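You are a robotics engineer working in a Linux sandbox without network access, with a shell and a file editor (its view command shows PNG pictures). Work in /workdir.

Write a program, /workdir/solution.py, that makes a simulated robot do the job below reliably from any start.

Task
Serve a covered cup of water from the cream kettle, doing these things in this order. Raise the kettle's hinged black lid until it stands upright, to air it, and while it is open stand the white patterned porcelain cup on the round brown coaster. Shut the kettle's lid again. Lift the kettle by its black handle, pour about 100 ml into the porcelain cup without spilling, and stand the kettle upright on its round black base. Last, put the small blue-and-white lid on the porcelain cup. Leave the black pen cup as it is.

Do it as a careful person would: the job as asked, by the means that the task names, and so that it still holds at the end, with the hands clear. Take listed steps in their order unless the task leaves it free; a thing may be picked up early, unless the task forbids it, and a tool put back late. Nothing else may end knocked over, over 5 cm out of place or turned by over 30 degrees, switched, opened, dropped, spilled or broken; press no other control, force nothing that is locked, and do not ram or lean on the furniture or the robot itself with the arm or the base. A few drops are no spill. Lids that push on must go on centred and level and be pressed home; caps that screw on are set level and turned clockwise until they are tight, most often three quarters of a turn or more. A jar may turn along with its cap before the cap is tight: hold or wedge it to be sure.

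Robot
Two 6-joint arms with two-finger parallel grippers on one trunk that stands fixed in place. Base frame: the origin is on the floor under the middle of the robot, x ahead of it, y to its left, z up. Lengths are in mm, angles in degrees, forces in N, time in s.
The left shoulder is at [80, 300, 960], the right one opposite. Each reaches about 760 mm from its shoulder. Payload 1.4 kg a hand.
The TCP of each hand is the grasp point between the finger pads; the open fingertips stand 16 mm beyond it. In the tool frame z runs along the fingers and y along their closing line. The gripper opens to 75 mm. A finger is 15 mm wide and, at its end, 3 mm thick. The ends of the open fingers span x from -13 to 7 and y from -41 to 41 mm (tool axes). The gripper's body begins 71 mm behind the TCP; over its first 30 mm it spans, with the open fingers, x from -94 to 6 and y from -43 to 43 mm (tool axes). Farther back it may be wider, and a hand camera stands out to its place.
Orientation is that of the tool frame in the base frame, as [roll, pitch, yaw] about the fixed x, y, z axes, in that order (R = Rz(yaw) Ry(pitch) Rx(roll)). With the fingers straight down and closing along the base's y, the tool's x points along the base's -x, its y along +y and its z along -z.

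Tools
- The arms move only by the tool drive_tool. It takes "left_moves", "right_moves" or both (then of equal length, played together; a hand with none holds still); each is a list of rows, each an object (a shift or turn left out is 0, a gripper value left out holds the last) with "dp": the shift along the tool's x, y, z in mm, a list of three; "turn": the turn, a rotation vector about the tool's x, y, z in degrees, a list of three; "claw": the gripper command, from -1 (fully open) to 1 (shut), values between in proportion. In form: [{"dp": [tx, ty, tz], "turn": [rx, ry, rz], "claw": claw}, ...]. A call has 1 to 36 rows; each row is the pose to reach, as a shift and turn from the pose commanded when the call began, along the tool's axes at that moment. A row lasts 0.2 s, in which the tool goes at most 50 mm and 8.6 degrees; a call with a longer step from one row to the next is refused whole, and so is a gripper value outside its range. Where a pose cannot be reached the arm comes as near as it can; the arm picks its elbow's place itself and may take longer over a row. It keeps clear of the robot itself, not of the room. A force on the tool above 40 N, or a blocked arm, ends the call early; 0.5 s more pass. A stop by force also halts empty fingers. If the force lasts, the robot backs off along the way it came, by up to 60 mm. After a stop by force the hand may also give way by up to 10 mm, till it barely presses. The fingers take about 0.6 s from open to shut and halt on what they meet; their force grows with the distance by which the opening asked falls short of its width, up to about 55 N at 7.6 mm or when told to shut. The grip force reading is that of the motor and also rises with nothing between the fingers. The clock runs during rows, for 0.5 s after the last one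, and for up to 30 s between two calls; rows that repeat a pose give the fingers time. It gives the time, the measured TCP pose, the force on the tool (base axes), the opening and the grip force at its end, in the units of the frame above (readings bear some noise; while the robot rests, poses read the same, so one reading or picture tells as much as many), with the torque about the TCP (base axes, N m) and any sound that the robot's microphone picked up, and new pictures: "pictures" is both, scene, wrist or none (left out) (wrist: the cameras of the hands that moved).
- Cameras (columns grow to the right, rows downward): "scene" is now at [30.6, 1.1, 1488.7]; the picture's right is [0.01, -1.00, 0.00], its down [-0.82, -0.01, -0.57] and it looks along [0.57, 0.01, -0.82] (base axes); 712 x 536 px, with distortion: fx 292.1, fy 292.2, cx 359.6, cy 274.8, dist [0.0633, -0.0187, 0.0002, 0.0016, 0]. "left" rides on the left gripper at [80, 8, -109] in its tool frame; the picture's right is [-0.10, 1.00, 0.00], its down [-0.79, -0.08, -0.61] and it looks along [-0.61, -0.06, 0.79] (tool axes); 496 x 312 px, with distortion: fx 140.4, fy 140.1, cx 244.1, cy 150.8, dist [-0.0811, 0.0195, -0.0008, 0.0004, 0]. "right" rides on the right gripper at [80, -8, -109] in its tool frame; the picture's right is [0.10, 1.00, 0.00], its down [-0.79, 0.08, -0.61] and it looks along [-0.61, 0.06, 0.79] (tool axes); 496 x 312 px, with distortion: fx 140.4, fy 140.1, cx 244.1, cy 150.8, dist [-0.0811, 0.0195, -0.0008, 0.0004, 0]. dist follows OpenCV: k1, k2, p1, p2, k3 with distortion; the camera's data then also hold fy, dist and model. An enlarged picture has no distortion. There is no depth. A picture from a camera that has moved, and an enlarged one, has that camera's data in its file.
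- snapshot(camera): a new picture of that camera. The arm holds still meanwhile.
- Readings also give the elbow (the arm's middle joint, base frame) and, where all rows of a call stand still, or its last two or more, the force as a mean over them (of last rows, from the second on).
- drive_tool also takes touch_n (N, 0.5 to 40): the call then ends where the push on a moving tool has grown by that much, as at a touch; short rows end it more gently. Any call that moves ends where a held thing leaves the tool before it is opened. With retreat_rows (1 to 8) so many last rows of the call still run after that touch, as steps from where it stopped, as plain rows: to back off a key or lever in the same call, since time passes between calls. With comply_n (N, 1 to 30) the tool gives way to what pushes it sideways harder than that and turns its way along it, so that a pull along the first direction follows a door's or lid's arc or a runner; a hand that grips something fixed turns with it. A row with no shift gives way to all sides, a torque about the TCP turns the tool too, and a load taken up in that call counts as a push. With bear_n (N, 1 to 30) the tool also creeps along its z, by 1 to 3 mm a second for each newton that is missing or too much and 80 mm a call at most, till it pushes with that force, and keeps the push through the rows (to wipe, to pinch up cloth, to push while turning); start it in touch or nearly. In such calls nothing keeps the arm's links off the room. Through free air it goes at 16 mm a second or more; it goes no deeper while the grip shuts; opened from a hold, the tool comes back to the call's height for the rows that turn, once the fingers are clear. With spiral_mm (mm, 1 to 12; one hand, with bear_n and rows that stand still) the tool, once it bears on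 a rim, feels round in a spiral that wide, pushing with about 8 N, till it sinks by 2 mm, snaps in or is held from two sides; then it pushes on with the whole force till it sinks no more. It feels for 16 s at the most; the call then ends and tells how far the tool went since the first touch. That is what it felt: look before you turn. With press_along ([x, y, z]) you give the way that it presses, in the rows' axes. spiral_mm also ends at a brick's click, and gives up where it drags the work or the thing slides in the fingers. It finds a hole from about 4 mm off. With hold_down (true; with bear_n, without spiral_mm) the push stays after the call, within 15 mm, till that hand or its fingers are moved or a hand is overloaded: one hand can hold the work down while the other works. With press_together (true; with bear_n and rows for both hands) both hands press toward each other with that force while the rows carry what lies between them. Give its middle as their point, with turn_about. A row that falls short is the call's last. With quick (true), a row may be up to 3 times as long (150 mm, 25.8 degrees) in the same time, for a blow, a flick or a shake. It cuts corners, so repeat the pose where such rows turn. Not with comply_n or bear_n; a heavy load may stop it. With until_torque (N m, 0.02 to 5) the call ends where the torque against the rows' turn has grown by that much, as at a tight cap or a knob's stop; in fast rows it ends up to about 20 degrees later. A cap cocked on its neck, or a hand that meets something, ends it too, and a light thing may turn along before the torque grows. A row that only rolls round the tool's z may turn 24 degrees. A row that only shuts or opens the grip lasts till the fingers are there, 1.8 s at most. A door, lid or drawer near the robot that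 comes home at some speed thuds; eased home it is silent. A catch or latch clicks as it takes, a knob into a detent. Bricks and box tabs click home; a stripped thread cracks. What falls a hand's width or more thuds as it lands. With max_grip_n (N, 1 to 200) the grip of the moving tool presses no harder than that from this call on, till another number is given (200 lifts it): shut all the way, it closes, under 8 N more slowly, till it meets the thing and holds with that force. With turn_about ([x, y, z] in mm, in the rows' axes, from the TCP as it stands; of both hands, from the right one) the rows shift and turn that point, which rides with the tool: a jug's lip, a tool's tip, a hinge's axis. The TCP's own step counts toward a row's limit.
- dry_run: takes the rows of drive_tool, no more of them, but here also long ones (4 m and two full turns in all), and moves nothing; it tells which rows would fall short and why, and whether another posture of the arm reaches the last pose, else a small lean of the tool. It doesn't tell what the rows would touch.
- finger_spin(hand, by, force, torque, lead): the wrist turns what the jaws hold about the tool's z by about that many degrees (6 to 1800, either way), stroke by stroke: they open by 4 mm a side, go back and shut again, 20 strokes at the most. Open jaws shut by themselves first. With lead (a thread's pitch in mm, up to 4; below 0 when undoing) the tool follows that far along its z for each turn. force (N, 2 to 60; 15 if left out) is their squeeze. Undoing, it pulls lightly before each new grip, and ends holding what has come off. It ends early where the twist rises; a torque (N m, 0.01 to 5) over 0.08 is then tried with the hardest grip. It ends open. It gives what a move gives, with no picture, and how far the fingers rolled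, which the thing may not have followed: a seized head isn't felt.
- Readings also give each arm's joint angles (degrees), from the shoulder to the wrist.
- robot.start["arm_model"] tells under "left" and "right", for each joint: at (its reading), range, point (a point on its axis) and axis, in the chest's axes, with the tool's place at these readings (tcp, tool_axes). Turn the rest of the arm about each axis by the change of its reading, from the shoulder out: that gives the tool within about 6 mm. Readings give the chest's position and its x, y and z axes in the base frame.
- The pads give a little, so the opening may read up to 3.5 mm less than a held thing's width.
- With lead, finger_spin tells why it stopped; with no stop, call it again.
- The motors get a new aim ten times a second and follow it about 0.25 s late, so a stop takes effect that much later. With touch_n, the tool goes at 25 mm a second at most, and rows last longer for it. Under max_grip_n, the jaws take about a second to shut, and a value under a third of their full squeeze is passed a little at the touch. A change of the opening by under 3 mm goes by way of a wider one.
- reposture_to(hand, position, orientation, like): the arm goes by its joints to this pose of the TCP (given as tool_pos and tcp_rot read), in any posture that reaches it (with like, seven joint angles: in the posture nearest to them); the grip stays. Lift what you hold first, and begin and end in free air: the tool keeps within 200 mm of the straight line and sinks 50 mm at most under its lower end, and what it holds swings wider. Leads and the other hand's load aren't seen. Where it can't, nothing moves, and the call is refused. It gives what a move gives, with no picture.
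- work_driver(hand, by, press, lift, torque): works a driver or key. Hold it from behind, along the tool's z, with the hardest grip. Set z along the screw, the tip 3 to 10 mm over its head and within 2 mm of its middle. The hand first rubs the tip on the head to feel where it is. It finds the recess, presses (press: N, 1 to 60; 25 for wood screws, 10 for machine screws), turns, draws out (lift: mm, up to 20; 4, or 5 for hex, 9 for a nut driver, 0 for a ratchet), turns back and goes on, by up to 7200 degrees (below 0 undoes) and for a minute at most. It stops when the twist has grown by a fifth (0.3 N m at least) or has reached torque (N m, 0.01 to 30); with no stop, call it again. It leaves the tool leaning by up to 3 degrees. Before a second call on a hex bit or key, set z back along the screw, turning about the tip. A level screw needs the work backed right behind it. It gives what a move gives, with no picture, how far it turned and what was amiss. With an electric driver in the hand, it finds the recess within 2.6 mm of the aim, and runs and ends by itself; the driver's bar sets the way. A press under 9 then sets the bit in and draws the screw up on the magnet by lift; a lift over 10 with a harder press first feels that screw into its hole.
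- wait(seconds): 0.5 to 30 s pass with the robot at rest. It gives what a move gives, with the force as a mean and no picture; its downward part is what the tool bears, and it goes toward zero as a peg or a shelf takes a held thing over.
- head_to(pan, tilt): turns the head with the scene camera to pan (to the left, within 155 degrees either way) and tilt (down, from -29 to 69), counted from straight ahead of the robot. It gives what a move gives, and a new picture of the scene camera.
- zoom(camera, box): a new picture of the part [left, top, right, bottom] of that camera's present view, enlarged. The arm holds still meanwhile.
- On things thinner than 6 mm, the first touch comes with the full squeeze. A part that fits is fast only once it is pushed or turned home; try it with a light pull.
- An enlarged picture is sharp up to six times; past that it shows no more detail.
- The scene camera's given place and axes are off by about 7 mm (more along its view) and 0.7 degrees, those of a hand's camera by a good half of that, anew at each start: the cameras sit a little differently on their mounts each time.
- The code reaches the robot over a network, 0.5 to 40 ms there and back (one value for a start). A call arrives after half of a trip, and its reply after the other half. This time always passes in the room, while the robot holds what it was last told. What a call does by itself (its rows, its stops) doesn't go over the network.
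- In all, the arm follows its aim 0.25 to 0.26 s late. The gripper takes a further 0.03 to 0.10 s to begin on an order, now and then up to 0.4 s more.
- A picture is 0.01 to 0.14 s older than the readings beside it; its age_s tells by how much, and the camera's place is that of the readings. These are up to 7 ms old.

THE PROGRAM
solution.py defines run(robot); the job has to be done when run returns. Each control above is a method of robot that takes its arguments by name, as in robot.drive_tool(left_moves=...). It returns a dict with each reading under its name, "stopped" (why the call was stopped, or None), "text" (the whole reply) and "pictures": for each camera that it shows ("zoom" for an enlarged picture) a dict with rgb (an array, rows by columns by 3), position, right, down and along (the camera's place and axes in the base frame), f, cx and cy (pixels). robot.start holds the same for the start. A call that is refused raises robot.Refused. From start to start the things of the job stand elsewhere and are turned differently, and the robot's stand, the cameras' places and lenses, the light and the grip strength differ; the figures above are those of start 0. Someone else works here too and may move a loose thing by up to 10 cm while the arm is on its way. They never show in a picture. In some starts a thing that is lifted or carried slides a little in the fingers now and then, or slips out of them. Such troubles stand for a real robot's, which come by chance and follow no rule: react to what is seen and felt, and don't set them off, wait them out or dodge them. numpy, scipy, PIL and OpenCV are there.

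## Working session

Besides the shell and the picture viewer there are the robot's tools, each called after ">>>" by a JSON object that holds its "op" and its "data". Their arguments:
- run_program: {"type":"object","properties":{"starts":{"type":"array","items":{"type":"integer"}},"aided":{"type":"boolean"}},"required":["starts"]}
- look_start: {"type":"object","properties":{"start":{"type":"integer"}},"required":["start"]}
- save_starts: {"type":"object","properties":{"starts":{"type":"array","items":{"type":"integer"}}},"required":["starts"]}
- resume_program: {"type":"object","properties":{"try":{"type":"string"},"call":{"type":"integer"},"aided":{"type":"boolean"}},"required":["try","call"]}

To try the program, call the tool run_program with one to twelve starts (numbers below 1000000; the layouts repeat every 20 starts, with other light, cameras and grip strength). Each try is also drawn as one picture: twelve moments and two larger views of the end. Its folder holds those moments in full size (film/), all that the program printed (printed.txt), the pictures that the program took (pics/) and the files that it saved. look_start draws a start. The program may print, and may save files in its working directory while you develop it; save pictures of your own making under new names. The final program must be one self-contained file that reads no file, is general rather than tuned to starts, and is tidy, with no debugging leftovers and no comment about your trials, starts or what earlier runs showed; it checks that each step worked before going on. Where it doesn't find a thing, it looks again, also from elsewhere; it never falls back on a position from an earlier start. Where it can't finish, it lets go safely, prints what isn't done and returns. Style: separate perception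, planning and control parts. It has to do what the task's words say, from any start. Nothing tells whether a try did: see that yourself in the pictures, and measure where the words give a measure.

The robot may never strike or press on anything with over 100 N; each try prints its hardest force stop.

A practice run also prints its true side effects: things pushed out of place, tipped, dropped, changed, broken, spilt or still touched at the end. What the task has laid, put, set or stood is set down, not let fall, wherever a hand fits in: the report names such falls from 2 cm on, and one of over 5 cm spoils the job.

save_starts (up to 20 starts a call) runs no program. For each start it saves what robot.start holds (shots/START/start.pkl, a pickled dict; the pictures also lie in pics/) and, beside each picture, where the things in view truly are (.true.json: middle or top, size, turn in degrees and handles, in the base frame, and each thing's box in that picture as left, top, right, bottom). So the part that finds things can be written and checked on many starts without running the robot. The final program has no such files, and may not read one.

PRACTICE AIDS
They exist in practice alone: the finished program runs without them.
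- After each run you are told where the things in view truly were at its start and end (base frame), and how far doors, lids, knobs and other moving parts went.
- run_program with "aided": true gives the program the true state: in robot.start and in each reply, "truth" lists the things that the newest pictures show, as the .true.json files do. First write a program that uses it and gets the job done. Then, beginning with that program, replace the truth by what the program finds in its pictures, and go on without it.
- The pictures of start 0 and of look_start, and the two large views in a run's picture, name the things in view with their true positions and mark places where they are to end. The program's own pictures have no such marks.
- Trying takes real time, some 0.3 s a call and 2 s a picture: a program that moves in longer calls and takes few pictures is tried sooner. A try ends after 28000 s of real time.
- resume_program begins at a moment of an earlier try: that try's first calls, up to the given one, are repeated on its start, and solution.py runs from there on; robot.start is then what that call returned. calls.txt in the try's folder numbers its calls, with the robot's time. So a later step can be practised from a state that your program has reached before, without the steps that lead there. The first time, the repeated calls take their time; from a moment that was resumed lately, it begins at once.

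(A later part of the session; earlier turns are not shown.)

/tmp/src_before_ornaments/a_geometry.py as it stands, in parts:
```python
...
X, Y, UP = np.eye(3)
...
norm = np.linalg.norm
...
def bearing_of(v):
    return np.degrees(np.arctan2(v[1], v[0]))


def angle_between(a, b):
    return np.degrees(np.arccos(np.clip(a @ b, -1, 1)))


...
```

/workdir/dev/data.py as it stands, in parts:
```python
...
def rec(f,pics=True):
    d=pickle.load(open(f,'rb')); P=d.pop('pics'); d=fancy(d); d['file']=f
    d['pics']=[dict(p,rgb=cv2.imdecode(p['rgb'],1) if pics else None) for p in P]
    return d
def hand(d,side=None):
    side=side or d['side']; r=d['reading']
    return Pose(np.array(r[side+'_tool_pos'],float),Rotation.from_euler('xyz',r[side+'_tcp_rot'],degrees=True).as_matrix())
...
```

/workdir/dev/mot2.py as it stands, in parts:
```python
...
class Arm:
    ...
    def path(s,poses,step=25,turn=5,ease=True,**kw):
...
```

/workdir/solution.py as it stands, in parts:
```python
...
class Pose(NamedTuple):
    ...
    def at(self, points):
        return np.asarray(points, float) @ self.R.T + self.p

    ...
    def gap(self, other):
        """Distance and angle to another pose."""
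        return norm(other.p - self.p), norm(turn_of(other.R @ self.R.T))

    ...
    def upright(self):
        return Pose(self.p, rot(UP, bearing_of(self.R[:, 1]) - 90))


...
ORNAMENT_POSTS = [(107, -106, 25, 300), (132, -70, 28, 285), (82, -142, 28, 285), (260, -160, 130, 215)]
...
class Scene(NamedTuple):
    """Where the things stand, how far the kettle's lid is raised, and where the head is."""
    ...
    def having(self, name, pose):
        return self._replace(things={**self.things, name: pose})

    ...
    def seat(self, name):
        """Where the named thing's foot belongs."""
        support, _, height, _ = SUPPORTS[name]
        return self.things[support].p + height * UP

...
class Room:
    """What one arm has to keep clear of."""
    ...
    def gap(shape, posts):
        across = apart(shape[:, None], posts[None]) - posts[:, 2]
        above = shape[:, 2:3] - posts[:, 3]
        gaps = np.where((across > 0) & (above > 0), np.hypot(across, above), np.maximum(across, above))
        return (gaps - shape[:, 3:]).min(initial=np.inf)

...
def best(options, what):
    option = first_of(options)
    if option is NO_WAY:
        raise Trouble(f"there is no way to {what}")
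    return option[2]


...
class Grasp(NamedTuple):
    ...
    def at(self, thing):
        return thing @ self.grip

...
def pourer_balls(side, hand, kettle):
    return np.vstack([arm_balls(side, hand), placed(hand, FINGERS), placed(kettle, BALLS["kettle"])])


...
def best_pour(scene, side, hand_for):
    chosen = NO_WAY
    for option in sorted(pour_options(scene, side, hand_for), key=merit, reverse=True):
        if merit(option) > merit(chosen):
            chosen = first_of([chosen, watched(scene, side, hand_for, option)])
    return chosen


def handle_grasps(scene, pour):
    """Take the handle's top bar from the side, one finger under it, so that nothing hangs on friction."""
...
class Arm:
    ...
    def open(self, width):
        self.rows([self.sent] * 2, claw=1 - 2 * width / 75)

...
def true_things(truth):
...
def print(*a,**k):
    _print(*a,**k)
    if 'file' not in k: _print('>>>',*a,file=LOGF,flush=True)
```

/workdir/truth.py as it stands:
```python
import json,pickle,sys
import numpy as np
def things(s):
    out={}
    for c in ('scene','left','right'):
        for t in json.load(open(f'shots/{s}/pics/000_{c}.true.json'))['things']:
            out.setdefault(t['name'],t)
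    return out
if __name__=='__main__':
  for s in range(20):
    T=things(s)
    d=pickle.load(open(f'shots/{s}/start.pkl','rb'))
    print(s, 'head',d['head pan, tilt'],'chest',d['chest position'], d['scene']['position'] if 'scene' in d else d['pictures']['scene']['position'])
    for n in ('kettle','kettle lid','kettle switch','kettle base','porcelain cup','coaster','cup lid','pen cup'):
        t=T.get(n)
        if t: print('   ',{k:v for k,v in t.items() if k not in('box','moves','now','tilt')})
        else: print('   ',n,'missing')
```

```bash
cd /workdir; cat > /tmp/orn.py <<'E'
import sys
sys.path.insert(0,'/workdir')
exec(open('/workdir/solution.py').read())
import os; os.chdir('/workdir')
from truth import things
ORN=ORNAMENT_POSTS[:]
for s in map(int,sys.argv[1:]):
    T=true_things(things(s).values()); T.setdefault('base',Pose(np.array([724,-219,780.]))); th={n:T[n] for n in ('kettle','cup','cup lid','coaster','base','pen cup') if n in T}; th['kettle']=th['kettle'].upright()
    sc=Scene(th,0,np.array([35,0,1495.])); goal=Pose(sc.seat("cup")); sc=sc.having('cup',goal)
    for mode in (0,1):
        ORNAMENT_POSTS[:]=ORN if mode else []
        g=best(handle_grasps(sc,True),"handle"); mm,_,PO=best_pour(sc,g.side,g.at)
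        out=[]
        for x,y,r,h in ORN:
            post=np.array([[th['pen cup'].p[0]+x,th['pen cup'].p[1]+y,r,780+h]])
            gs=[]
            for t in (0,15,30,45,60,72,84,94):
                P=PO.at(t); b=pourer_balls(g.side,g.at(P),P); gs.append((Room.gap(b,post),t))
            out.append('%.0f@%d'%min(gs))
        print(s,mode,g.side,PO.bearing,PO.swing,'m%.0f'%mm,out, 'coaster',goal.p[:2].round(),'pen',th['pen cup'].p[:2])
E
cd /tmp; python orn.py 1 5 10 15 0; cd /workdir; python - <<'E'
import sys; sys.path.insert(0,'/workdir')
from truth import things
T=things(0)
for n,v in T.items(): print(n,{k:v[k] for k in v if k not in('box','name')})
E
```

```text
1 0 right 130 0 m26 ['-8@0', '-5@0', '14@0', '45@0'] coaster [ 556. -150.] pen [ 565. -435.]
1 1 right 140 -15 m7 ['7@15', '10@15', '18@0', '66@0'] coaster [ 556. -150.] pen [ 565. -435.]
5 0 right 130 0 m34 ['12@0', '6@0', '34@0', '60@0'] coaster [550. -80.] pen [ 565. -385.]
5 1 right 150 -30 m26 ['30@15', '28@15', '45@15', '88@15'] coaster [550. -80.] pen [ 565. -385.]
10 0 right 130 0 m19 ['-10@0', '2@0', '4@0', '47@0'] coaster [ 549. -111.] pen [ 565. -385.]
10 1 left 10 0 m29 ['318@94', '292@94', '341@94', '334@94'] coaster [ 549. -111.] pen [ 565. -385.]
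15 0 right 140 0 m15 ['13@0', '4@0', '37@0', '59@0'] coaster [ 443. -247.] pen [ 515. -535.]
15 1 right 60 30 m14 ['172@0', '173@0', '173@0', '226@0'] coaster [ 443. -247.] pen [ 515. -535.]
0 0 right 130 0 m32 ['92@0', '89@0', '101@0', '143@0'] coaster [529. -86.] pen [ 615. -435.]
0 1 right 130 0 m32 ['92@0', '89@0', '101@0', '143@0'] coaster [529. -86.] pen [ 615. -435.]
kettle lid {'centre': [711.0, 67.0, 979.0], 'handles': [[710.0, 83.0, 1002.0]], 'moves': 'turns', 'axis': [1.0, 0.0, 0.0], 'pivot': [710.0, 8.0, 979.0], 'now': -0.0, 'shut_open': [0.0, 82.0]}
porcelain cup {'centre': [737.0, -275.0, 823.0], 'size': [76.0, 74.0, 85.0], 'yaw': -134.0, 'tilt': 0, 'foot_top_z': [780.0, 865.0]}
coaster {'centre': [529.0, -86.0, 784.0], 'size': [128.0, 125.0, 8.0], 'yaw': 170.0, 'tilt': 0, 'foot_top_z': [780.0, 788.0]}
kettle {'centre': [710.0, 39.0, 878.0], 'size': [219.0, 156.0, 196.0], 'yaw': -90.0, 'tilt': 0, 'foot_top_z': [780.0, 976.0], 'handles': [[710.0, -55.0, 893.0]]}
kettle base {'top': [800.0, -110.0, 797.0], 'size': [20.0, 20.0], 'yaw': 90.0}
cup lid {'centre': [564.0, -292.0, 796.0], 'size': [80.0, 80.0, 32.0], 'yaw': 179.0, 'tilt': 0, 'foot_top_z': [780.0, 812.0]}
pen cup {'centre': [615.0, -435.0, 836.0], 'size': [72.0, 70.0, 100.0], 'yaw': -90.0, 'tilt': 0, 'foot_top_z': [786.0, 886.0]}
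receipt pad {'centre': [548.0, 513.0, 798.0], 'size': [210.0, 100.0, 4.0], 'yaw': -98.0, 'tilt': 0, 'foot_top_z': [796.0, 800.0]}
envelope {'centre': [550.0, 511.0, 794.0], 'size': [220.0, 110.0, 4.0], 'yaw': -105.0, 'tilt': 0, 'foot_top_z': [792.0, 796.0]}
notebook {'centre': [615.0, -485.0, 783.0], 'size': [170.0, 100.0, 6.0], 'yaw': -90.0, 'tilt': 0, 'foot_top_z': [780.0, 786.0]}
kettle switch {'centre': [613.0, 15.0, 802.0], 'handles': [[609.0, 12.0, 806.0]], 'moves': 'turns', 'axis': [0.5, -0.87, 0.0], 'pivot': [647.0, 34.0, 802.0], 'now': -0.0, 'shut_open': [0.0, 14.0]}
paper stack {'centre': [684.0, 515.0, 784.0], 'size': [200.0, 280.0, 8.0], 'yaw': -93.0, 'tilt': 0, 'foot_top_z': [780.0, 788.0]}
tissue roll {'centre': [705.0, 562.0, 839.0], 'size': [96.0, 91.0, 102.0], 'yaw': -90.0, 'tilt': 0, 'foot_top_z': [788.0, 890.0]}
brass windmill {'centre': [735.0, -550.0, 921.0], 'size': [56.0, 56.0, 190.0], 'yaw': -125.0, 'tilt': 0, 'foot_top_z': [826.0, 1016.0]}
windmill rotor {'centre': [722.0, -541.0, 1011.0], 'moves': 'turns', 'axis': [0.82, -0.57, 0.0], 'pivot': [722.0, -541.0, 1011.0], 'now': 0.0, 'shut_open': [0.0, 360.0]}
```

>>> {"op": "run_program", "data": {"starts": [81,90,95,85], "aided": true}}

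```text
start 81: the program ran to its end; ended at 445 s after 507 calls; force stops 0; side effects: none; picture: runs/049_start81/film.png
truly, at the start (base frame, mm): kettle lid middle [661.0, 67.0, 979.0], turned to -0.0 degrees (shut 0.0, open 82.0); porcelain cup middle [731.0, -277.0, 823.0], turned -78.0 degrees; coaster middle [556.0, -150.0, 784.0], turned -180.0 degrees; kettle middle [660.0, 39.0, 878.0], turned -90.0 degrees; kettle base top [750.0, -110.0, 797.0], turned 90.0 degrees; cup lid middle [473.0, -291.0, 796.0], turned -108.0 degrees; pen cup middle [565.0, -435.0, 836.0], turned -90.0 degrees; receipt pad middle [498.0, 513.0, 798.0], turned -98.0 degrees; envelope middle [500.0, 511.0, 794.0], turned -105.0 degrees; envelope middle [501.0, 509.0, 790.0], turned -110.0 degrees; notebook middle [565.0, -485.0, 783.0], turned -90.0 degrees; paper stack middle [634.0, 515.0, 784.0], turned -93.0 degrees; kettle switch middle [563.0, 15.0, 802.0], turned to -0.0 degrees (shut 0.0, open 14.0); tissue roll middle [655.0, 562.0, 839.0], turned -90.0 degrees; brass windmill middle [685.0, -550.0, 921.0], turned -125.0 degrees; windmill rotor middle [672.0, -541.0, 1011.0], turned to 0.0 degrees (shut 0.0, open 360.0)
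truly, at the end (base frame, mm): kettle lid middle [749.0, -113.0, 995.0], turned to -0.0 degrees (shut 0.0, open 82.0); porcelain cup middle [561.0, -149.0, 830.0], turned -62.0 degrees; coaster middle [556.0, -150.0, 784.0], turned -179.0 degrees; kettle middle [749.0, -141.0, 894.0], turned -90.0 degrees; cup lid middle [562.0, -150.0, 889.0], turned -93.0 degrees; receipt pad middle [498.0, 513.0, 798.0], turned -98.0 degrees; envelope middle [500.0, 511.0, 794.0], turned -105.0 degrees; envelope middle [501.0, 509.0, 790.0], turned -110.0 degrees; pen cup middle [565.0, -435.0, 836.0], turned -90.0 degrees; notebook middle [565.0, -485.0, 783.0], turned -90.0 degrees
truly, parts that move: kettle lid turns from 0 (shut) to 82 (open) degrees: -0 at the start, -0 to 82 on the way, -0 at the end; kettle switch turns from 0 (shut) to 14 (open) degrees: -0 at the start, -0 to -0 on the way, 0 at the end; windmill rotor turns from 0 (shut) to 360 (open) degrees: 0 at the start, 0 to 0 on the way, 0 at the end; remote cooler key slides from 0 (shut) to 3 (open) mm: -0 at the start, -0 to -0 on the way, -0 at the end; right top desk drawer slides from 0 (shut) to 360 (open) mm: 0 at the start, 0 to 0 on the way, 0 at the end
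While trying to pour the water: there is no way to pour.
Done: the covered cup holds about 105 ml.

start 90: the program ran to its end; ended at 410 s after 463 calls; force stops 0; side effects: none; picture: runs/049_start90/film.png
truly, at the start (base frame, mm): kettle lid middle [661.0, 117.0, 979.0], turned to -0.0 degrees (shut 0.0, open 82.0); porcelain cup middle [716.0, -235.0, 823.0], turned 155.0 degrees; coaster middle [549.0, -111.0, 784.0], turned 80.0 degrees; kettle middle [660.0, 89.0, 878.0], turned -90.0 degrees; kettle base top [750.0, -60.0, 797.0], turned 90.0 degrees; cup lid middle [536.0, -250.0, 796.0], turned -2.0 degrees; pen cup middle [565.0, -385.0, 836.0], turned -90.0 degrees; notebook middle [565.0, -435.0, 783.0], turned -90.0 degrees; receipt pad middle [498.0, 563.0, 798.0], turned -98.0 degrees; envelope middle [500.0, 561.0, 794.0], turned -105.0 degrees; envelope middle [501.0, 559.0, 790.0], turned -110.0 degrees; kettle switch middle [563.0, 65.0, 802.0], turned to -0.0 degrees (shut 0.0, open 14.0); brass windmill middle [685.0, -500.0, 921.0], turned -125.0 degrees; windmill rotor middle [672.0, -491.0, 1011.0], turned to 0.0 degrees (shut 0.0, open 360.0); paper stack middle [634.0, 565.0, 784.0], turned -93.0 degrees; tissue roll middle [655.0, 612.0, 839.0], turned -90.0 degrees
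truly, at the end (base frame, mm): kettle lid middle [751.0, -62.0, 995.0], turned to -0.0 degrees (shut 0.0, open 82.0); porcelain cup middle [551.0, -108.0, 830.0], turned -178.0 degrees; coaster middle [549.0, -111.0, 784.0], turned 80.0 degrees; kettle middle [759.0, -89.0, 894.0], turned -72.0 degrees; cup lid middle [553.0, -108.0, 889.0], turned 13.0 degrees; pen cup middle [567.0, -387.0, 836.0], turned -92.0 degrees; receipt pad middle [498.0, 563.0, 798.0], turned -98.0 degrees; envelope middle [500.0, 561.0, 794.0], turned -105.0 degrees; envelope middle [501.0, 559.0, 790.0], turned -110.0 degrees; notebook middle [565.0, -435.0, 783.0], turned -90.0 degrees; windmill rotor middle [672.0, -491.0, 1011.0], turned to 0.0 degrees (shut 0.0, open 360.0)
truly, parts that move: kettle lid turns from 0 (shut) to 82 (open) degrees: -0 at the start, -0 to 82 on the way, -0 at the end; kettle switch turns from 0 (shut) to 14 (open) degrees: -0 at the start, -0 to -0 on the way, 0 at the end; windmill rotor turns from 0 (shut) to 360 (open) degrees: 0 at the start, 0 to 0 on the way, 0 at the end; right top desk drawer slides from 0 (shut) to 360 (open) mm: 0 at the start, 0 to 0 on the way, 0 at the end; remote cooler key slides from 0 (shut) to 3 (open) mm: -0 at the start, -0 to -0 on the way, -0 at the end; remote warmer key slides from 0 (shut) to 3 (open) mm: -0 at the start, -0 to -0 on the way, -0 at the end; remote power key slides from 0 (shut) to 3 (open) mm: -0 at the start, -0 to -0 on the way, -0 at the end
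While trying to stand the cup on the coaster: the cup has been moved.
Done: the covered cup holds about 100 ml.

start 95: the program ran to its end; ended at 380 s after 433 calls; force stops 0; side effects: none; picture: runs/049_start95/film.png
truly, at the start (base frame, mm): kettle lid middle [611.0, -33.0, 979.0], turned to -0.0 degrees (shut 0.0, open 82.0); porcelain cup middle [611.0, -368.0, 823.0], turned 142.0 degrees; coaster middle [443.0, -247.0, 784.0], turned -176.0 degrees; kettle middle [610.0, -61.0, 878.0], turned -90.0 degrees; kettle base top [828.0, -212.0, 797.0], turned -81.0 degrees; cup lid middle [438.0, -387.0, 796.0], turned -16.0 degrees; receipt pad middle [448.0, 413.0, 798.0], turned -98.0 degrees; envelope middle [450.0, 411.0, 794.0], turned -105.0 degrees; envelope middle [451.0, 409.0, 790.0], turned -110.0 degrees; paper stack middle [584.0, 415.0, 784.0], turned -93.0 degrees; kettle switch middle [513.0, -85.0, 802.0], turned to -0.0 degrees (shut 0.0, open 14.0); tissue roll middle [605.0, 462.0, 839.0], turned -90.0 degrees; pen cup middle [515.0, -535.0, 836.0], turned -90.0 degrees; notebook middle [515.0, -585.0, 783.0], turned -90.0 degrees; middle plastic drawer middle [526.0, 653.0, 890.0], slid to 0.0 (shut 0.0, open 220.0); balm bottle middle [765.0, 350.0, 832.0], turned -90.0 degrees
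truly, at the end (base frame, mm): kettle lid middle [823.0, -213.0, 995.0], turned to -0.0 degrees (shut 0.0, open 82.0); porcelain cup middle [443.0, -247.0, 830.0], turned 165.0 degrees; coaster middle [443.0, -247.0, 784.0], turned -176.0 degrees; kettle middle [812.0, -239.0, 894.0], turned -111.0 degrees; cup lid middle [444.0, -247.0, 889.0], turned 6.0 degrees; receipt pad middle [448.0, 413.0, 798.0], turned -98.0 degrees; envelope middle [450.0, 411.0, 794.0], turned -105.0 degrees; envelope middle [451.0, 409.0, 790.0], turned -110.0 degrees; ribbon box middle [427.0, 690.0, 972.0], turned -88.0 degrees; pen cup middle [515.0, -535.0, 836.0], turned -90.0 degrees; ribbon box middle [427.0, 690.0, 889.0], turned -91.0 degrees; top plastic drawer middle [526.0, 653.0, 973.0], slid to 0.0 (shut 0.0, open 220.0); ballpoint pen middle [482.0, 681.0, 879.0], turned -92.0 degrees; middle plastic drawer middle [526.0, 653.0, 890.0], slid to 0.0 (shut 0.0, open 220.0); drawer tower middle [535.0, 653.0, 915.0], turned -90.0 degrees; notebook middle [515.0, -585.0, 783.0], turned -90.0 degrees
truly, parts that move: kettle lid turns from 0 (shut) to 82 (open) degrees: -0 at the start, -0 to 82 on the way, -0 at the end; kettle switch turns from 0 (shut) to 14 (open) degrees: -0 at the start, -0 to -0 on the way, 0 at the end; middle plastic drawer slides from 0 (shut) to 220 (open) mm: 0 at the start, 0 to 0 on the way, 0 at the end; top plastic drawer slides from 0 (shut) to 220 (open) mm: 0 at the start, 0 to 0 on the way, 0 at the end; windmill rotor turns from 0 (shut) to 360 (open) degrees: 0 at the start, 0 to 0 on the way, 0 at the end; remote cooler key slides from 0 (shut) to 3 (open) mm: -0 at the start, -0 to -0 on the way, -0 at the end; remote power key slides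 from 0 (shut) to 3 (open) mm: -0 at the start, -0 to -0 on the way, -0 at the end; right top desk drawer slides from 0 (shut) to 360 (open) mm: 0 at the start, 0 to 0 on the way, 0 at the end
Done: the covered cup holds about 92 ml.

start 85: the program ran to its end; ended at 340 s after 392 calls; force stops 0; side effects: none; picture: runs/049_start85/film.png
truly, at the start (base frame, mm): kettle lid middle [661.0, 117.0, 979.0], turned to -0.0 degrees (shut 0.0, open 82.0); porcelain cup middle [698.0, -235.0, 823.0], turned 35.0 degrees; coaster middle [550.0, -80.0, 784.0], turned -90.0 degrees; kettle middle [660.0, 89.0, 878.0], turned -90.0 degrees; kettle base top [750.0, -60.0, 797.0], turned 90.0 degrees; cup lid middle [518.0, -214.0, 796.0], turned 8.0 degrees; pen cup middle [565.0, -385.0, 836.0], turned -90.0 degrees; notebook middle [565.0, -435.0, 783.0], turned -90.0 degrees; receipt pad middle [498.0, 563.0, 798.0], turned -98.0 degrees; envelope middle [500.0, 561.0, 794.0], turned -105.0 degrees; envelope middle [501.0, 559.0, 790.0], turned -110.0 degrees; kettle switch middle [563.0, 65.0, 802.0], turned to -0.0 degrees (shut 0.0, open 14.0); brass windmill middle [685.0, -500.0, 921.0], turned -125.0 degrees; windmill rotor middle [672.0, -491.0, 1011.0], turned to 0.0 degrees (shut 0.0, open 360.0); paper stack middle [634.0, 565.0, 784.0], turned -93.0 degrees; tissue roll middle [655.0, 612.0, 839.0], turned -90.0 degrees
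truly, at the end (base frame, mm): kettle lid middle [751.0, -63.0, 995.0], turned to -0.0 degrees (shut 0.0, open 82.0); porcelain cup middle [556.0, -76.0, 830.0], turned 54.0 degrees; coaster middle [550.0, -80.0, 784.0], turned -90.0 degrees; kettle middle [754.0, -91.0, 894.0], turned -81.0 degrees; cup lid middle [557.0, -74.0, 889.0], turned 22.0 degrees; pen cup middle [565.0, -385.0, 836.0], turned -90.0 degrees; receipt pad middle [498.0, 563.0, 798.0], turned -98.0 degrees; envelope middle [500.0, 561.0, 794.0], turned -105.0 degrees; envelope middle [501.0, 559.0, 790.0], turned -110.0 degrees; notebook middle [565.0, -435.0, 783.0], turned -90.0 degrees; windmill rotor middle [672.0, -491.0, 1011.0], turned to 0.0 degrees (shut 0.0, open 360.0)
truly, parts that move: kettle lid turns from 0 (shut) to 82 (open) degrees: -0 at the start, -0 to 82 on the way, -0 at the end; kettle switch turns from 0 (shut) to 14 (open) degrees: -0 at the start, -0 to -0 on the way, 0 at the end; windmill rotor turns from 0 (shut) to 360 (open) degrees: 0 at the start, 0 to 0 on the way, 0 at the end; remote power key slides from 0 (shut) to 3 (open) mm: -0 at the start, -0 to -0 on the way, -0 at the end; remote warmer key slides from 0 (shut) to 3 (open) mm: -0 at the start, -0 to -0 on the way, -0 at the end; remote cooler key slides from 0 (shut) to 3 (open) mm: -0 at the start, -0 to -0 on the way, -0 at the end; right top desk drawer slides from 0 (shut) to 360 (open) mm: 0 at the start, 0 to 0 on the way, 0 at the end
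Done: the covered cup holds about 105 ml.
```

```bash
cd /workdir; cat dev/hook_log.py; cat dev/data.py; ls runs/049_start90 | head -20; ls runs/049_start90 | wc -l
```

```text
# ---------------------------------------------------------------- dev: records what the eyes saw
import pickle,time as _time
np.set_printoptions(precision=1, suppress=True, linewidth=200)
LOGF=open('log.txt','w')
def say(*a): print(*a,file=LOGF,flush=True)
TNAME={'cup':'porcelain cup','base':'kettle base'}
KPTS={('kettle','centre'):(-31,0,98),('kettle','handles'):(-125,0,113),('kettle lid','pivot'):(-62,0,199),('kettle switch','pivot'):(-36,63,22)}
def true_things(truth):
    T={t['name']:t for t in truth}; out={}; a=[];b=[]; pts=dict(KPTS)
    if 'kettle lid' in T:
        out['angle']=T['kettle lid']['now']
        pts[('kettle lid','handles')]=lid_pose(Pose(np.zeros(3)),out['angle']).at(KNOB)
    for (n,k),v in pts.items():
        if n in T and k in T[n]: a.append(v); b.append(np.ravel(T[n][k]))
    if len(a)>=3:
        a=np.array(a,float); b=np.array(b,float)
        R=Rotation.align_vectors(b-b.mean(0),a-a.mean(0))[0].as_matrix()
        out['kettle']=Pose(b.mean(0)-R@a.mean(0),R)
    for n,h in (('cup',42.5),('cup lid',16),('coaster',4),('pen cup',56)):
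        t=T.get(TNAME.get(n,n))
        if t: out[n]=Pose(np.array(t['centre'])-h*UP); out[n+' tilt']=t.get('tilt',0)
    if 'kettle base' in T:
        t=T['kettle base']; out['base']=Pose(np.append(t.get('top',t.get('centre'))[:2],780.))
    return out
def plain(v):
    if isinstance(v,Pose): return ('Pose',v.p,v.R)
    if isinstance(v,Scene): return ('Scene',plain(v.things),v.lid_angle,v.eye)
    if isinstance(v,dict): return {k:plain(x) for k,x in v.items()}
    if isinstance(v,list): return [plain(x) for x in v]
    return v
TRUTH={}; PICS=[]; FITS=[]; COUNT=[0,0]
ARMS={}; _ai=Arm.__init__
def ai(s,l,side): _ai(s,l,side); ARMS[side]=s
Arm.__init__=ai
_call=Link.call
def call(s,name,**kw):
    try: r=_call(s,name,**kw)
    except Trouble as e: say('    #refused',name,e); raise
    COUNT[1]+=1
    if 'truth' in r: TRUTH.update(true_things(r['truth']))
    if name=='zoom': PICS.append(r['pictures']['zoom'])
    elif name not in('head_to','snapshot','wait'):
        side=kw.get('hand') or ('left' if 'left_moves' in kw else 'right')
        ex=[l for l in r['text'].split('\n') if not l.startswith(('t:','left_','right_','chest','head','left joints','right joints','stops so')) and l.strip()]
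        more=[]
        if name=='reposture_to':
            c=CHAINS[side]; q=c.joints(s.hand(side)); qc=c.joints(Pose(np.array(kw['position']),Rotation.from_euler('xyz',kw['orientation'],degrees=True).as_matrix()))
            A=ARMS.get(side); more=['q',np.round(q,2).tolist(),'lead',np.round(qc-q,2).tolist(),'W',A.weight,'goalerr',A.pose.p-A.goal.p]
        say('    #%d'%COUNT[1],r['t'],name[:4],side[0],np.array(r[side+'_tool_pos']),'F',np.array(r[side+'_contact_force']),'w',r[side+'_width'],r[side+'_finger_force'],r['stopped'] or '',ex or '',*more)
    return r
Link.call=call
_refine=refine
def refine(*a,**k):
    f=_refine(*a,**k); FITS.append(f); return f
def wrap(method):
    inner=getattr(Eyes,method)
    def outer(s,*a,**k):
        n0=len(PICS); del FITS[:]; res=err=None; t=_time.process_time()
        try: res=inner(s,*a,**k)
        except Trouble as e: err=e
        t=_time.process_time()-t; COUNT[0]+=1
        pics=[{q:(cv2.imencode('.png',v)[1] if q=='rgb' else v) for q,v in p.items()} for p in PICS[n0:]]; del PICS[:]
        rd={q:v for q,v in s.link.reading.items() if q not in('pictures','truth','text')}
        pickle.dump(dict(kind=method,pics=pics,truth=plain(TRUTH),reading=rd,args=plain(list(a)),kw=plain(k),res=plain(res),shifts=dict(s.shifts)),open('d%03d_%s.pkl'%(COUNT[0],method),'wb'))
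        f=(FITS[-1] if method=='confirm' and a[0]=='kettle' else max(FITS,key=lambda f:f.score)) if FITS else Fit(0.,Pose(np.zeros(3)),0.)
        out=['d%03d'%COUNT[0],rd['t'],method]+[x for x in a if isinstance(x,str)]+['%.2f/%.2f'%(f.score,f.share)]
        name=a[0] if method in('confirm','follow') else a[1] if method in('close_up','grip') else None
        if method=='confirm':
            out+=['at',f.pose.p]+(['NO'] if res is None else ['lid %.0f'%res.lid_angle] if name=='kettle' else [])
        if method in('confirm','follow') and name in TRUTH: out+=['err',f.pose.p-TRUTH[name].p]+([turn_of(f.pose.R@TRUTH[name].R.T)] if name=='kettle' else [])
        if method=='follow': out+=['moved',f.pose.p-a[1][0].p,turn_of(a[1][0].R.T@f.pose.R),'tilt %.1f'%angle_between(f.pose.R[:,2],UP),'IGNORED' if res is None else '']
        if method=='close_up':
            H=s.link.hand(a[0]); out+=['moved',f.pose.at(a[2].inverse().at(H.p))-H.p,turn_of(f.pose.R@a[2].R.T)]
        if method=='grip' and res is None: out+=['IGNORED']
        if method=='grip' and res: out+=['tcp',res.p,'turn',turn_of(res.R@a[2].R.T),'w',s.link.width(a[0])]
        if method=='calibrate': out+=[s.shifts[a[0]]]
        if method=='water':
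            if 'kettle' in TRUTH: out+=['tilt %.1f'%angle_between(TRUTH['kettle'].R[:,2],UP)]
            out+=[res]
        say(*out,'%.1fs'%t,err or '')
        if err: raise err
        return res
    setattr(Eyes,method,outer)
for _m in ('calibrate','confirm','close_up','grip','follow','water'): wrap(_m)
_print=print
def print(*a,**k):
    _print(*a,**k)
    if 'file' not in k: _print('>>>',*a,file=LOGF,flush=True)
import sys,glob,pickle
sys.path.insert(0,'/workdir')
import numpy as np,cv2
_src=''.join(open(f).read() for f in sorted(glob.glob('/workdir/src/*.py')))
open('/tmp/built.py','w').write(_src)
exec(compile(_src,'/tmp/built.py','exec'))
np.set_printoptions(precision=1,suppress=True,linewidth=200)
def fancy(v):
    if isinstance(v,tuple) and v and isinstance(v[0],str):
        return Pose(v[1],v[2]) if v[0]=='Pose' else Scene(fancy(v[1]),v[2],v[3])
    if isinstance(v,dict): return {k:fancy(x) for k,x in v.items()}
    return v
def rec(f,pics=True):
    d=pickle.load(open(f,'rb')); P=d.pop('pics'); d=fancy(d); d['file']=f
    d['pics']=[dict(p,rgb=cv2.imdecode(p['rgb'],1) if pics else None) for p in P]
    return d
def hand(d,side=None):
    side=side or d['side']; r=d['reading']
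    return Pose(np.array(r[side+'_tool_pos'],float),Rotation.from_euler('xyz',r[side+'_tcp_rot'],degrees=True).as_matrix())
def sheet(ims,cols,w,out='/workdir/pics/m.png',labels=None):
    ims=[cv2.resize(i,(w,int(i.shape[0]*w/i.shape[1])),interpolation=cv2.INTER_AREA) for i in ims]
    rows=[ims[i:i+cols] for i in range(0,len(ims),cols)]; hs=[min(int(w*1.2),max(i.shape[0] for i in r)) for r in rows]
    W=np.zeros((sum(hs),cols*w,3),np.uint8); y=0; k=0
    for r,h in zip(rows,hs):
        for c,i in enumerate(r):
            if i.shape[0]>h: i=cv2.resize(i,(int(i.shape[1]*h/i.shape[0]),h),interpolation=cv2.INTER_AREA)
            W[y:y+i.shape[0],c*w:c*w+i.shape[1]]=i
            if labels: cv2.putText(W,labels[k],(c*w+3,y+13),0,.45,(0,255,0),1)
            k+=1
        y+=h
    cv2.imwrite(out,W[:,:,::-1])
def overlay(view,outline,scale=2,reach=None,crop=True):
    im=cv2.resize(view.rgb.astype(np.uint8),None,fx=scale,fy=scale,interpolation=cv2.INTER_CUBIC)
    if not len(outline.points): return im
    uv=(view.project(outline.points)+.5)*scale-.5
    for (u,v),t in zip(uv,outline.tones): cv2.circle(im,(int(u*16),int(v*16)),20,[(255,0,0),(0,255,0),(0,0,255),(0,255,0)][t],-1,cv2.LINE_AA,4)
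    if crop:
        lo=np.maximum(uv.min(0)-50,0).astype(int); hi=(uv.max(0)+50).astype(int); im=im[lo[1]:hi[1],lo[0]:hi[0]]
    return im
import json
def pic(f):
    p=json.load(open(f[:-4]+'.json')); p['rgb']=cv2.imread(f)[:,:,::-1].copy(); return p
calls.txt
d001_calibrate.pkl
d002_calibrate.pkl
d003_calibrate.pkl
d004_confirm.pkl
d005_confirm.pkl
d006_confirm.pkl
d007_confirm.pkl
d008_confirm.pkl
d009_confirm.pkl
d010_confirm.pkl
d011_close_up.pkl
d012_close_up.pkl
d013_close_up.pkl
d014_confirm.pkl
d015_confirm.pkl
d016_confirm.pkl
d017_confirm.pkl
d018_confirm.pkl
d019_confirm.pkl
144
```

View /workdir/runs/049_start90/film.png

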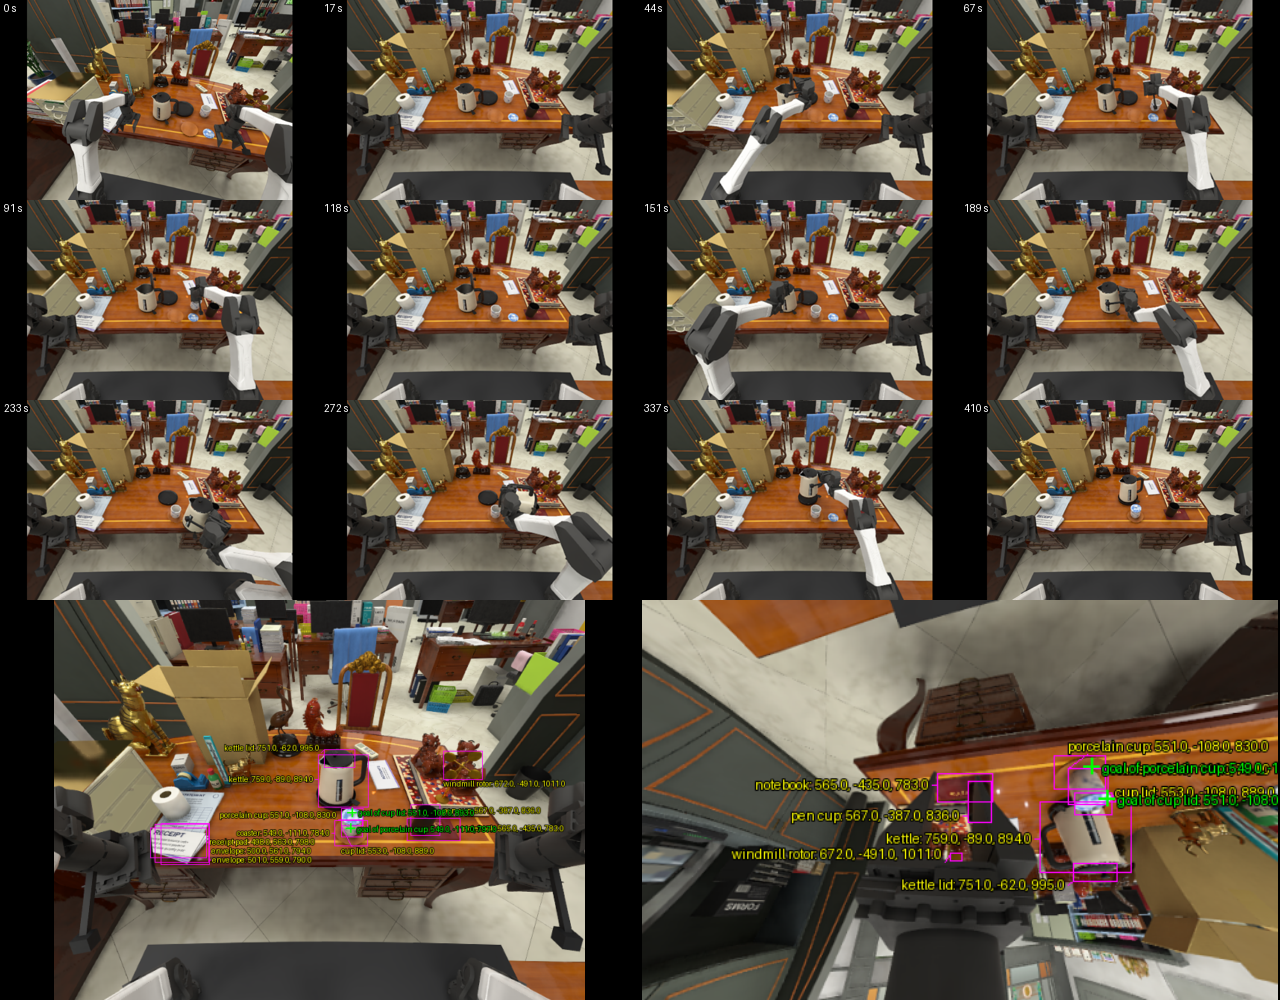

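```bash
cd /workdir; cat > /tmp/pc.py <<'E'
exec(open('/workdir/dev/data.py').read())
last=None
for f in sorted(glob.glob('/workdir/runs/%s/d*.pkl'%sys.argv[1])):
    d=rec(f,False); T=d['truth']; p=T.get('pen cup')
    if p is None: continue
    k=T['kettle']
    if last is not None and norm(p.p-last[0])>0.1:
        for q in (last[1],d):
            k=q['truth']['kettle']; print(q['file'][-22:],q['reading']['t'],'pen',q['truth']['pen cup'].p,q['truth']['pen cup tilt'],'kettle',k.p,'b%.0f tilt%.0f'%(bearing_of(k.R[:,1])-90,angle_between(k.R[:,2],UP)),'hand',hand(q,'right').p)
    last=(p.p,d)
E
python /tmp/pc.py 049_start90; grep -n "follow\|>>>" runs/049_start90/log.txt | cut -c1-170 | sed -n 1,60p
```

```text
tart90/d076_follow.pkl 245.7 pen [ 565. -385.  780.] 0 kettle [ 451.8 -311.7  866.4] b65 tilt29 hand [ 453.7 -294.7 1078.6]
tart90/d077_follow.pkl 250.1 pen [ 567. -385.  780.] 0 kettle [ 480.9 -332.1  886.4] b73 tilt44 hand [ 491.  -266.  1087.4]
tart90/d077_follow.pkl 250.1 pen [ 567. -385.  780.] 0 kettle [ 480.9 -332.1  886.4] b73 tilt44 hand [ 491.  -266.  1087.4]
tart90/d078_follow.pkl 254.5 pen [ 567. -386.  780.] 0 kettle [ 503.7 -333.6  896.6] b81 tilt59 hand [ 520.3 -222.4 1072.7]
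tart90/d096_follow.pkl 281.9 pen [ 567. -386.  780.] 0 kettle [ 488.9 -332.5  892.1] b76 tilt52 hand [ 506.2 -245.  1080.9]
tart90/d097_follow.pkl 286.3 pen [ 567. -387.  780.] 0 kettle [ 463.1 -323.5  875.8] b68 tilt38 hand [ 474.3 -280.7 1082. ]
46:>>> While trying to stand the cup on the coaster: the cup has been moved.
69:d033 93.4 follow cup 0.71/0.49 err [-10.5   0.2   5.1] moved [ 1.4 -1.3 -0.9] [-0.3  0.7 -0. ] tilt 1.2  0.1s 
73:d036 99.4 follow cup 0.71/0.41 err [-8.5 -2.9  4.3] moved [ 3.4 -6.7  0.4] [-1.5 -0.3  0. ] tilt 1.7  0.1s 
76:d039 100.9 follow cup 0.71/0.41 err [-7.9 -3.1  3.1] moved [ 0.6 -0.4 -1.1] [0. 0. 0.] tilt 1.7  0.1s 
80:d042 104.7 follow cup 0.74/0.42 err [-8.6 -1.6  2.5] moved [ 1.4 -0.1 -0. ] [0.  0.7 0. ] tilt 0.4  0.1s 
147:d064 186.2 follow kettle 0.71/0.73 err [-6.5 -1.9 -0.7] [-0.   0.4  0. ] moved [ -4.7   0.1 -10.6] [1.4 0.7 0.3] tilt 1.3  0.2s 
151:d065 189.9 follow kettle 0.71/0.76 err [-6.8 -1.9 -0.5] [0.  0.4 0.3] moved [-0.5  1.8  1.3] [-0.  -0.   0.1] tilt 0.2  0.2s 
157:d066 197.6 follow kettle 0.68/0.78 err [-5.6 -1.7 -1.4] [-0.2  0.4  0.1] moved [ 2.9 -0.6 -1.1] [ 0.   0.1 -0.2] tilt 0.6  0.2s 
166:d067 205.2 follow kettle 0.70/0.75 err [-6.3 -1.   0.3] [0.1 0.3 0.4] moved [-1.5  1.5  4.9] [-0.1  0.1  0.1] tilt 0.7  0.2s 
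175:d068 212.6 follow kettle 0.70/0.73 err [-6.  -1.5  0.1] [-0.1  0.4  0.2] moved [3.1 2.6 6.3] [-2.4 -1.5  4. ] tilt 3.4  0.2s 
184:d069 220.1 follow kettle 0.76/0.66 err [-5.7 -1.   1.1] [0.  0.4 0.4] moved [-1.2 -0.5  4.4] [0.2 0.  0.3] tilt 0.4  0.2s 
193:d070 227.6 follow kettle 0.78/0.66 err [-5.3 -1.1  1.7] [0.1 0.3 0.1] moved [-0.9  0.5  3. ] [ 0.4  0.1 -0.1] tilt 0.3  0.2s 
202:d071 235.1 follow kettle 0.71/0.67 err [-6.3 -1.8  1.2] [-0.1  0.5  0.1] moved [-0.1 -0.5  0.3] [ 0.1 -0.1  0. ] tilt 0.4  0.2s 
203:d072 236.4 follow kettle 0.69/0.67 err [-6.3 -1.6  1.2] [-0.   0.5  0.4] moved [-0.1 -0.  -0. ] [ 0.  0. -0.] tilt 0.4  0.2s 
210:d075 241.2 follow kettle 0.74/0.61 err [-5.1 -1.8  1.5] [0.  0.2 0.3] moved [-1.1  1.8 -2.4] [ 0.2 -0.8  0.5] tilt 14.4  0.2s 
215:d076 245.7 follow kettle 0.74/0.57 err [-5.2 -2.   1.5] [-0.1  0.2 -0.1] moved [ 0.5  1.3 -1. ] [-0.1 -0.7  0.1] tilt 29.6  0.2s 
220:d077 250.1 follow kettle 0.76/0.49 err [-6.  -1.5  1.5] [-0.   0.4 -0.1] moved [ 1.1 -0.8 -1. ] [-0.2 -0.7 -0.1] tilt 43.7  0.2s 
225:d078 254.5 follow kettle 0.72/0.35 err [-5.3 -2.3  1.5] [-0.3  0.2 -0.1] moved [-4.2  3.2 -1.9] [ 0.5 -0.9  2.3] tilt 59.2  0.2s 
230:d079 258.8 follow kettle 0.76/0.49 err [-3.9 -2.3  1.5] [-0.4 -0.2  0.2] moved [ 0.2 -0.8  1.2] [-0.   0.2  0.3] tilt 68.1  0.2s 
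263:d094 277.3 follow kettle 0.74/0.48 err [-5.  -2.5  1.4] [-0.4  0.1 -0.1] moved [-3.4  4.  -0.8] [ 0.7 -0.3  1.1] tilt 66.9  0.2s 
269:d096 281.9 follow kettle 0.70/0.39 err [-5.7 -2.   2. ] [-0.3  0.3  0.1] moved [-3.2  1.7  0.1] [ 0.7 -0.1  0.6] tilt 52.1  0.2s 
274:d097 286.3 follow kettle 0.74/0.51 err [-6.5 -1.9  1.9] [-0.1  0.5  0.1] moved [-1.7 -0.9  0.9] [ 0.5  0.5 -0.1] tilt 38.0  0.2s 
281:d098 292.3 follow kettle 0.75/0.57 err [-5.3 -0.7  1.8] [0.2 0.3 0.3] moved [-0.7 -2.7  1.6] [ 0.4  0.9 -0.2] tilt 15.2  0.2s 
288:d099 298.3 follow kettle 0.73/0.62 err [-5.7 -0.9  1.4] [0.1 0.3 0.7] moved [ 1.5 -2.9  1.7] [-0.5  0.9 -0.4] tilt 1.1  0.2s 
299:d101 307.2 follow kettle 0.75/0.67 err [-5.7 -1.8  1.1] [0.  0.4 0.1] moved [-2.8  4.9 -4.2] [ 0.9 -0.6 -0. ] tilt 0.5  0.2s 
308:d102 314.7 follow kettle 0.73/0.77 err [-6.2 -1.9  0.7] [-0.1  0.5  0.1] moved [-0.2  2.  -2.5] [ 0.2 -0.9  0.1] tilt 1.0  0.2s 
317:d103 322.2 follow kettle 0.75/0.80 err [-5.2 -2.2 -1. ] [-0.1  0.4  0.1] moved [ 3.   0.8 -3. ] [-0.5 -0.7 -0.1] tilt 1.0  0.2s 
326:d104 329.9 follow kettle 0.75/0.81 err [-5.9 -2.3 -0.9] [-0.2  0.4  0.4] moved [ 2.1 -2.1 -1.2] [-0.8 -0.4 -0.1] tilt 0.6  0.2s 
335:d105 337.5 follow kettle 0.72/0.82 err [-5.7 -1.7 -1.2] [-0.1  0.5  0.4] moved [ 3.1 -1.  -2.8] [-0.6  0.4  0.1] tilt 1.1  0.2s 
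338:d106 340.4 follow kettle 0.69/0.82 err [-5.6 -2.4 -1.8] [-0.2  0.4  0.4] moved [-0.6  0.1 -0.1] [ 0.1 -0.1  0. ] tilt 0.5  0.2s 
340:d108 341.8 follow kettle 0.70/0.82 err [-5.8 -2.1 -1.6] [-0.1  0.4  0.5] moved [-0.1  0.  -0. ] [ 0. -0.  0.] tilt 0.5  0.2s 
343:d109 344.6 follow kettle 0.69/0.82 err [-5.7 -1.7 -1.2] [-0.   0.3  0.2] moved [-0.5 -0.3  0.5] [-0.   0.   0.1] tilt 0.4  0.2s 
381:d121 384.2 follow cup lid 0.95/0.76 err [-8.5 -0.8  2.1] moved [ 0.4  1.9 -0. ] [-0.2  0.3 -0. ] tilt 0.5  0.1s 
385:d124 390.4 follow cup lid 0.84/0.77 err [-9.5 -1.1  1.6] moved [ 1.4 -4.9 -1.1] [-1.  -0.2  0. ] tilt 1.1  0.1s 
388:d127 391.8 follow cup lid 0.84/0.77 err [-8.8 -2.2  0.9] moved [ 0.7 -0.1 -0.7] [-0.2 -0.2 -0. ] tilt 1.4  0.1s 
392:d130 395.6 follow cup lid 0.89/0.78 err [-8.5 -1.9  0.7] moved [ 1.1 -0.8  0.5] [-0.3  0.4  0. ] tilt 0.3  0.1s 
409:>>> Done: the covered cup holds about 100 ml.
```

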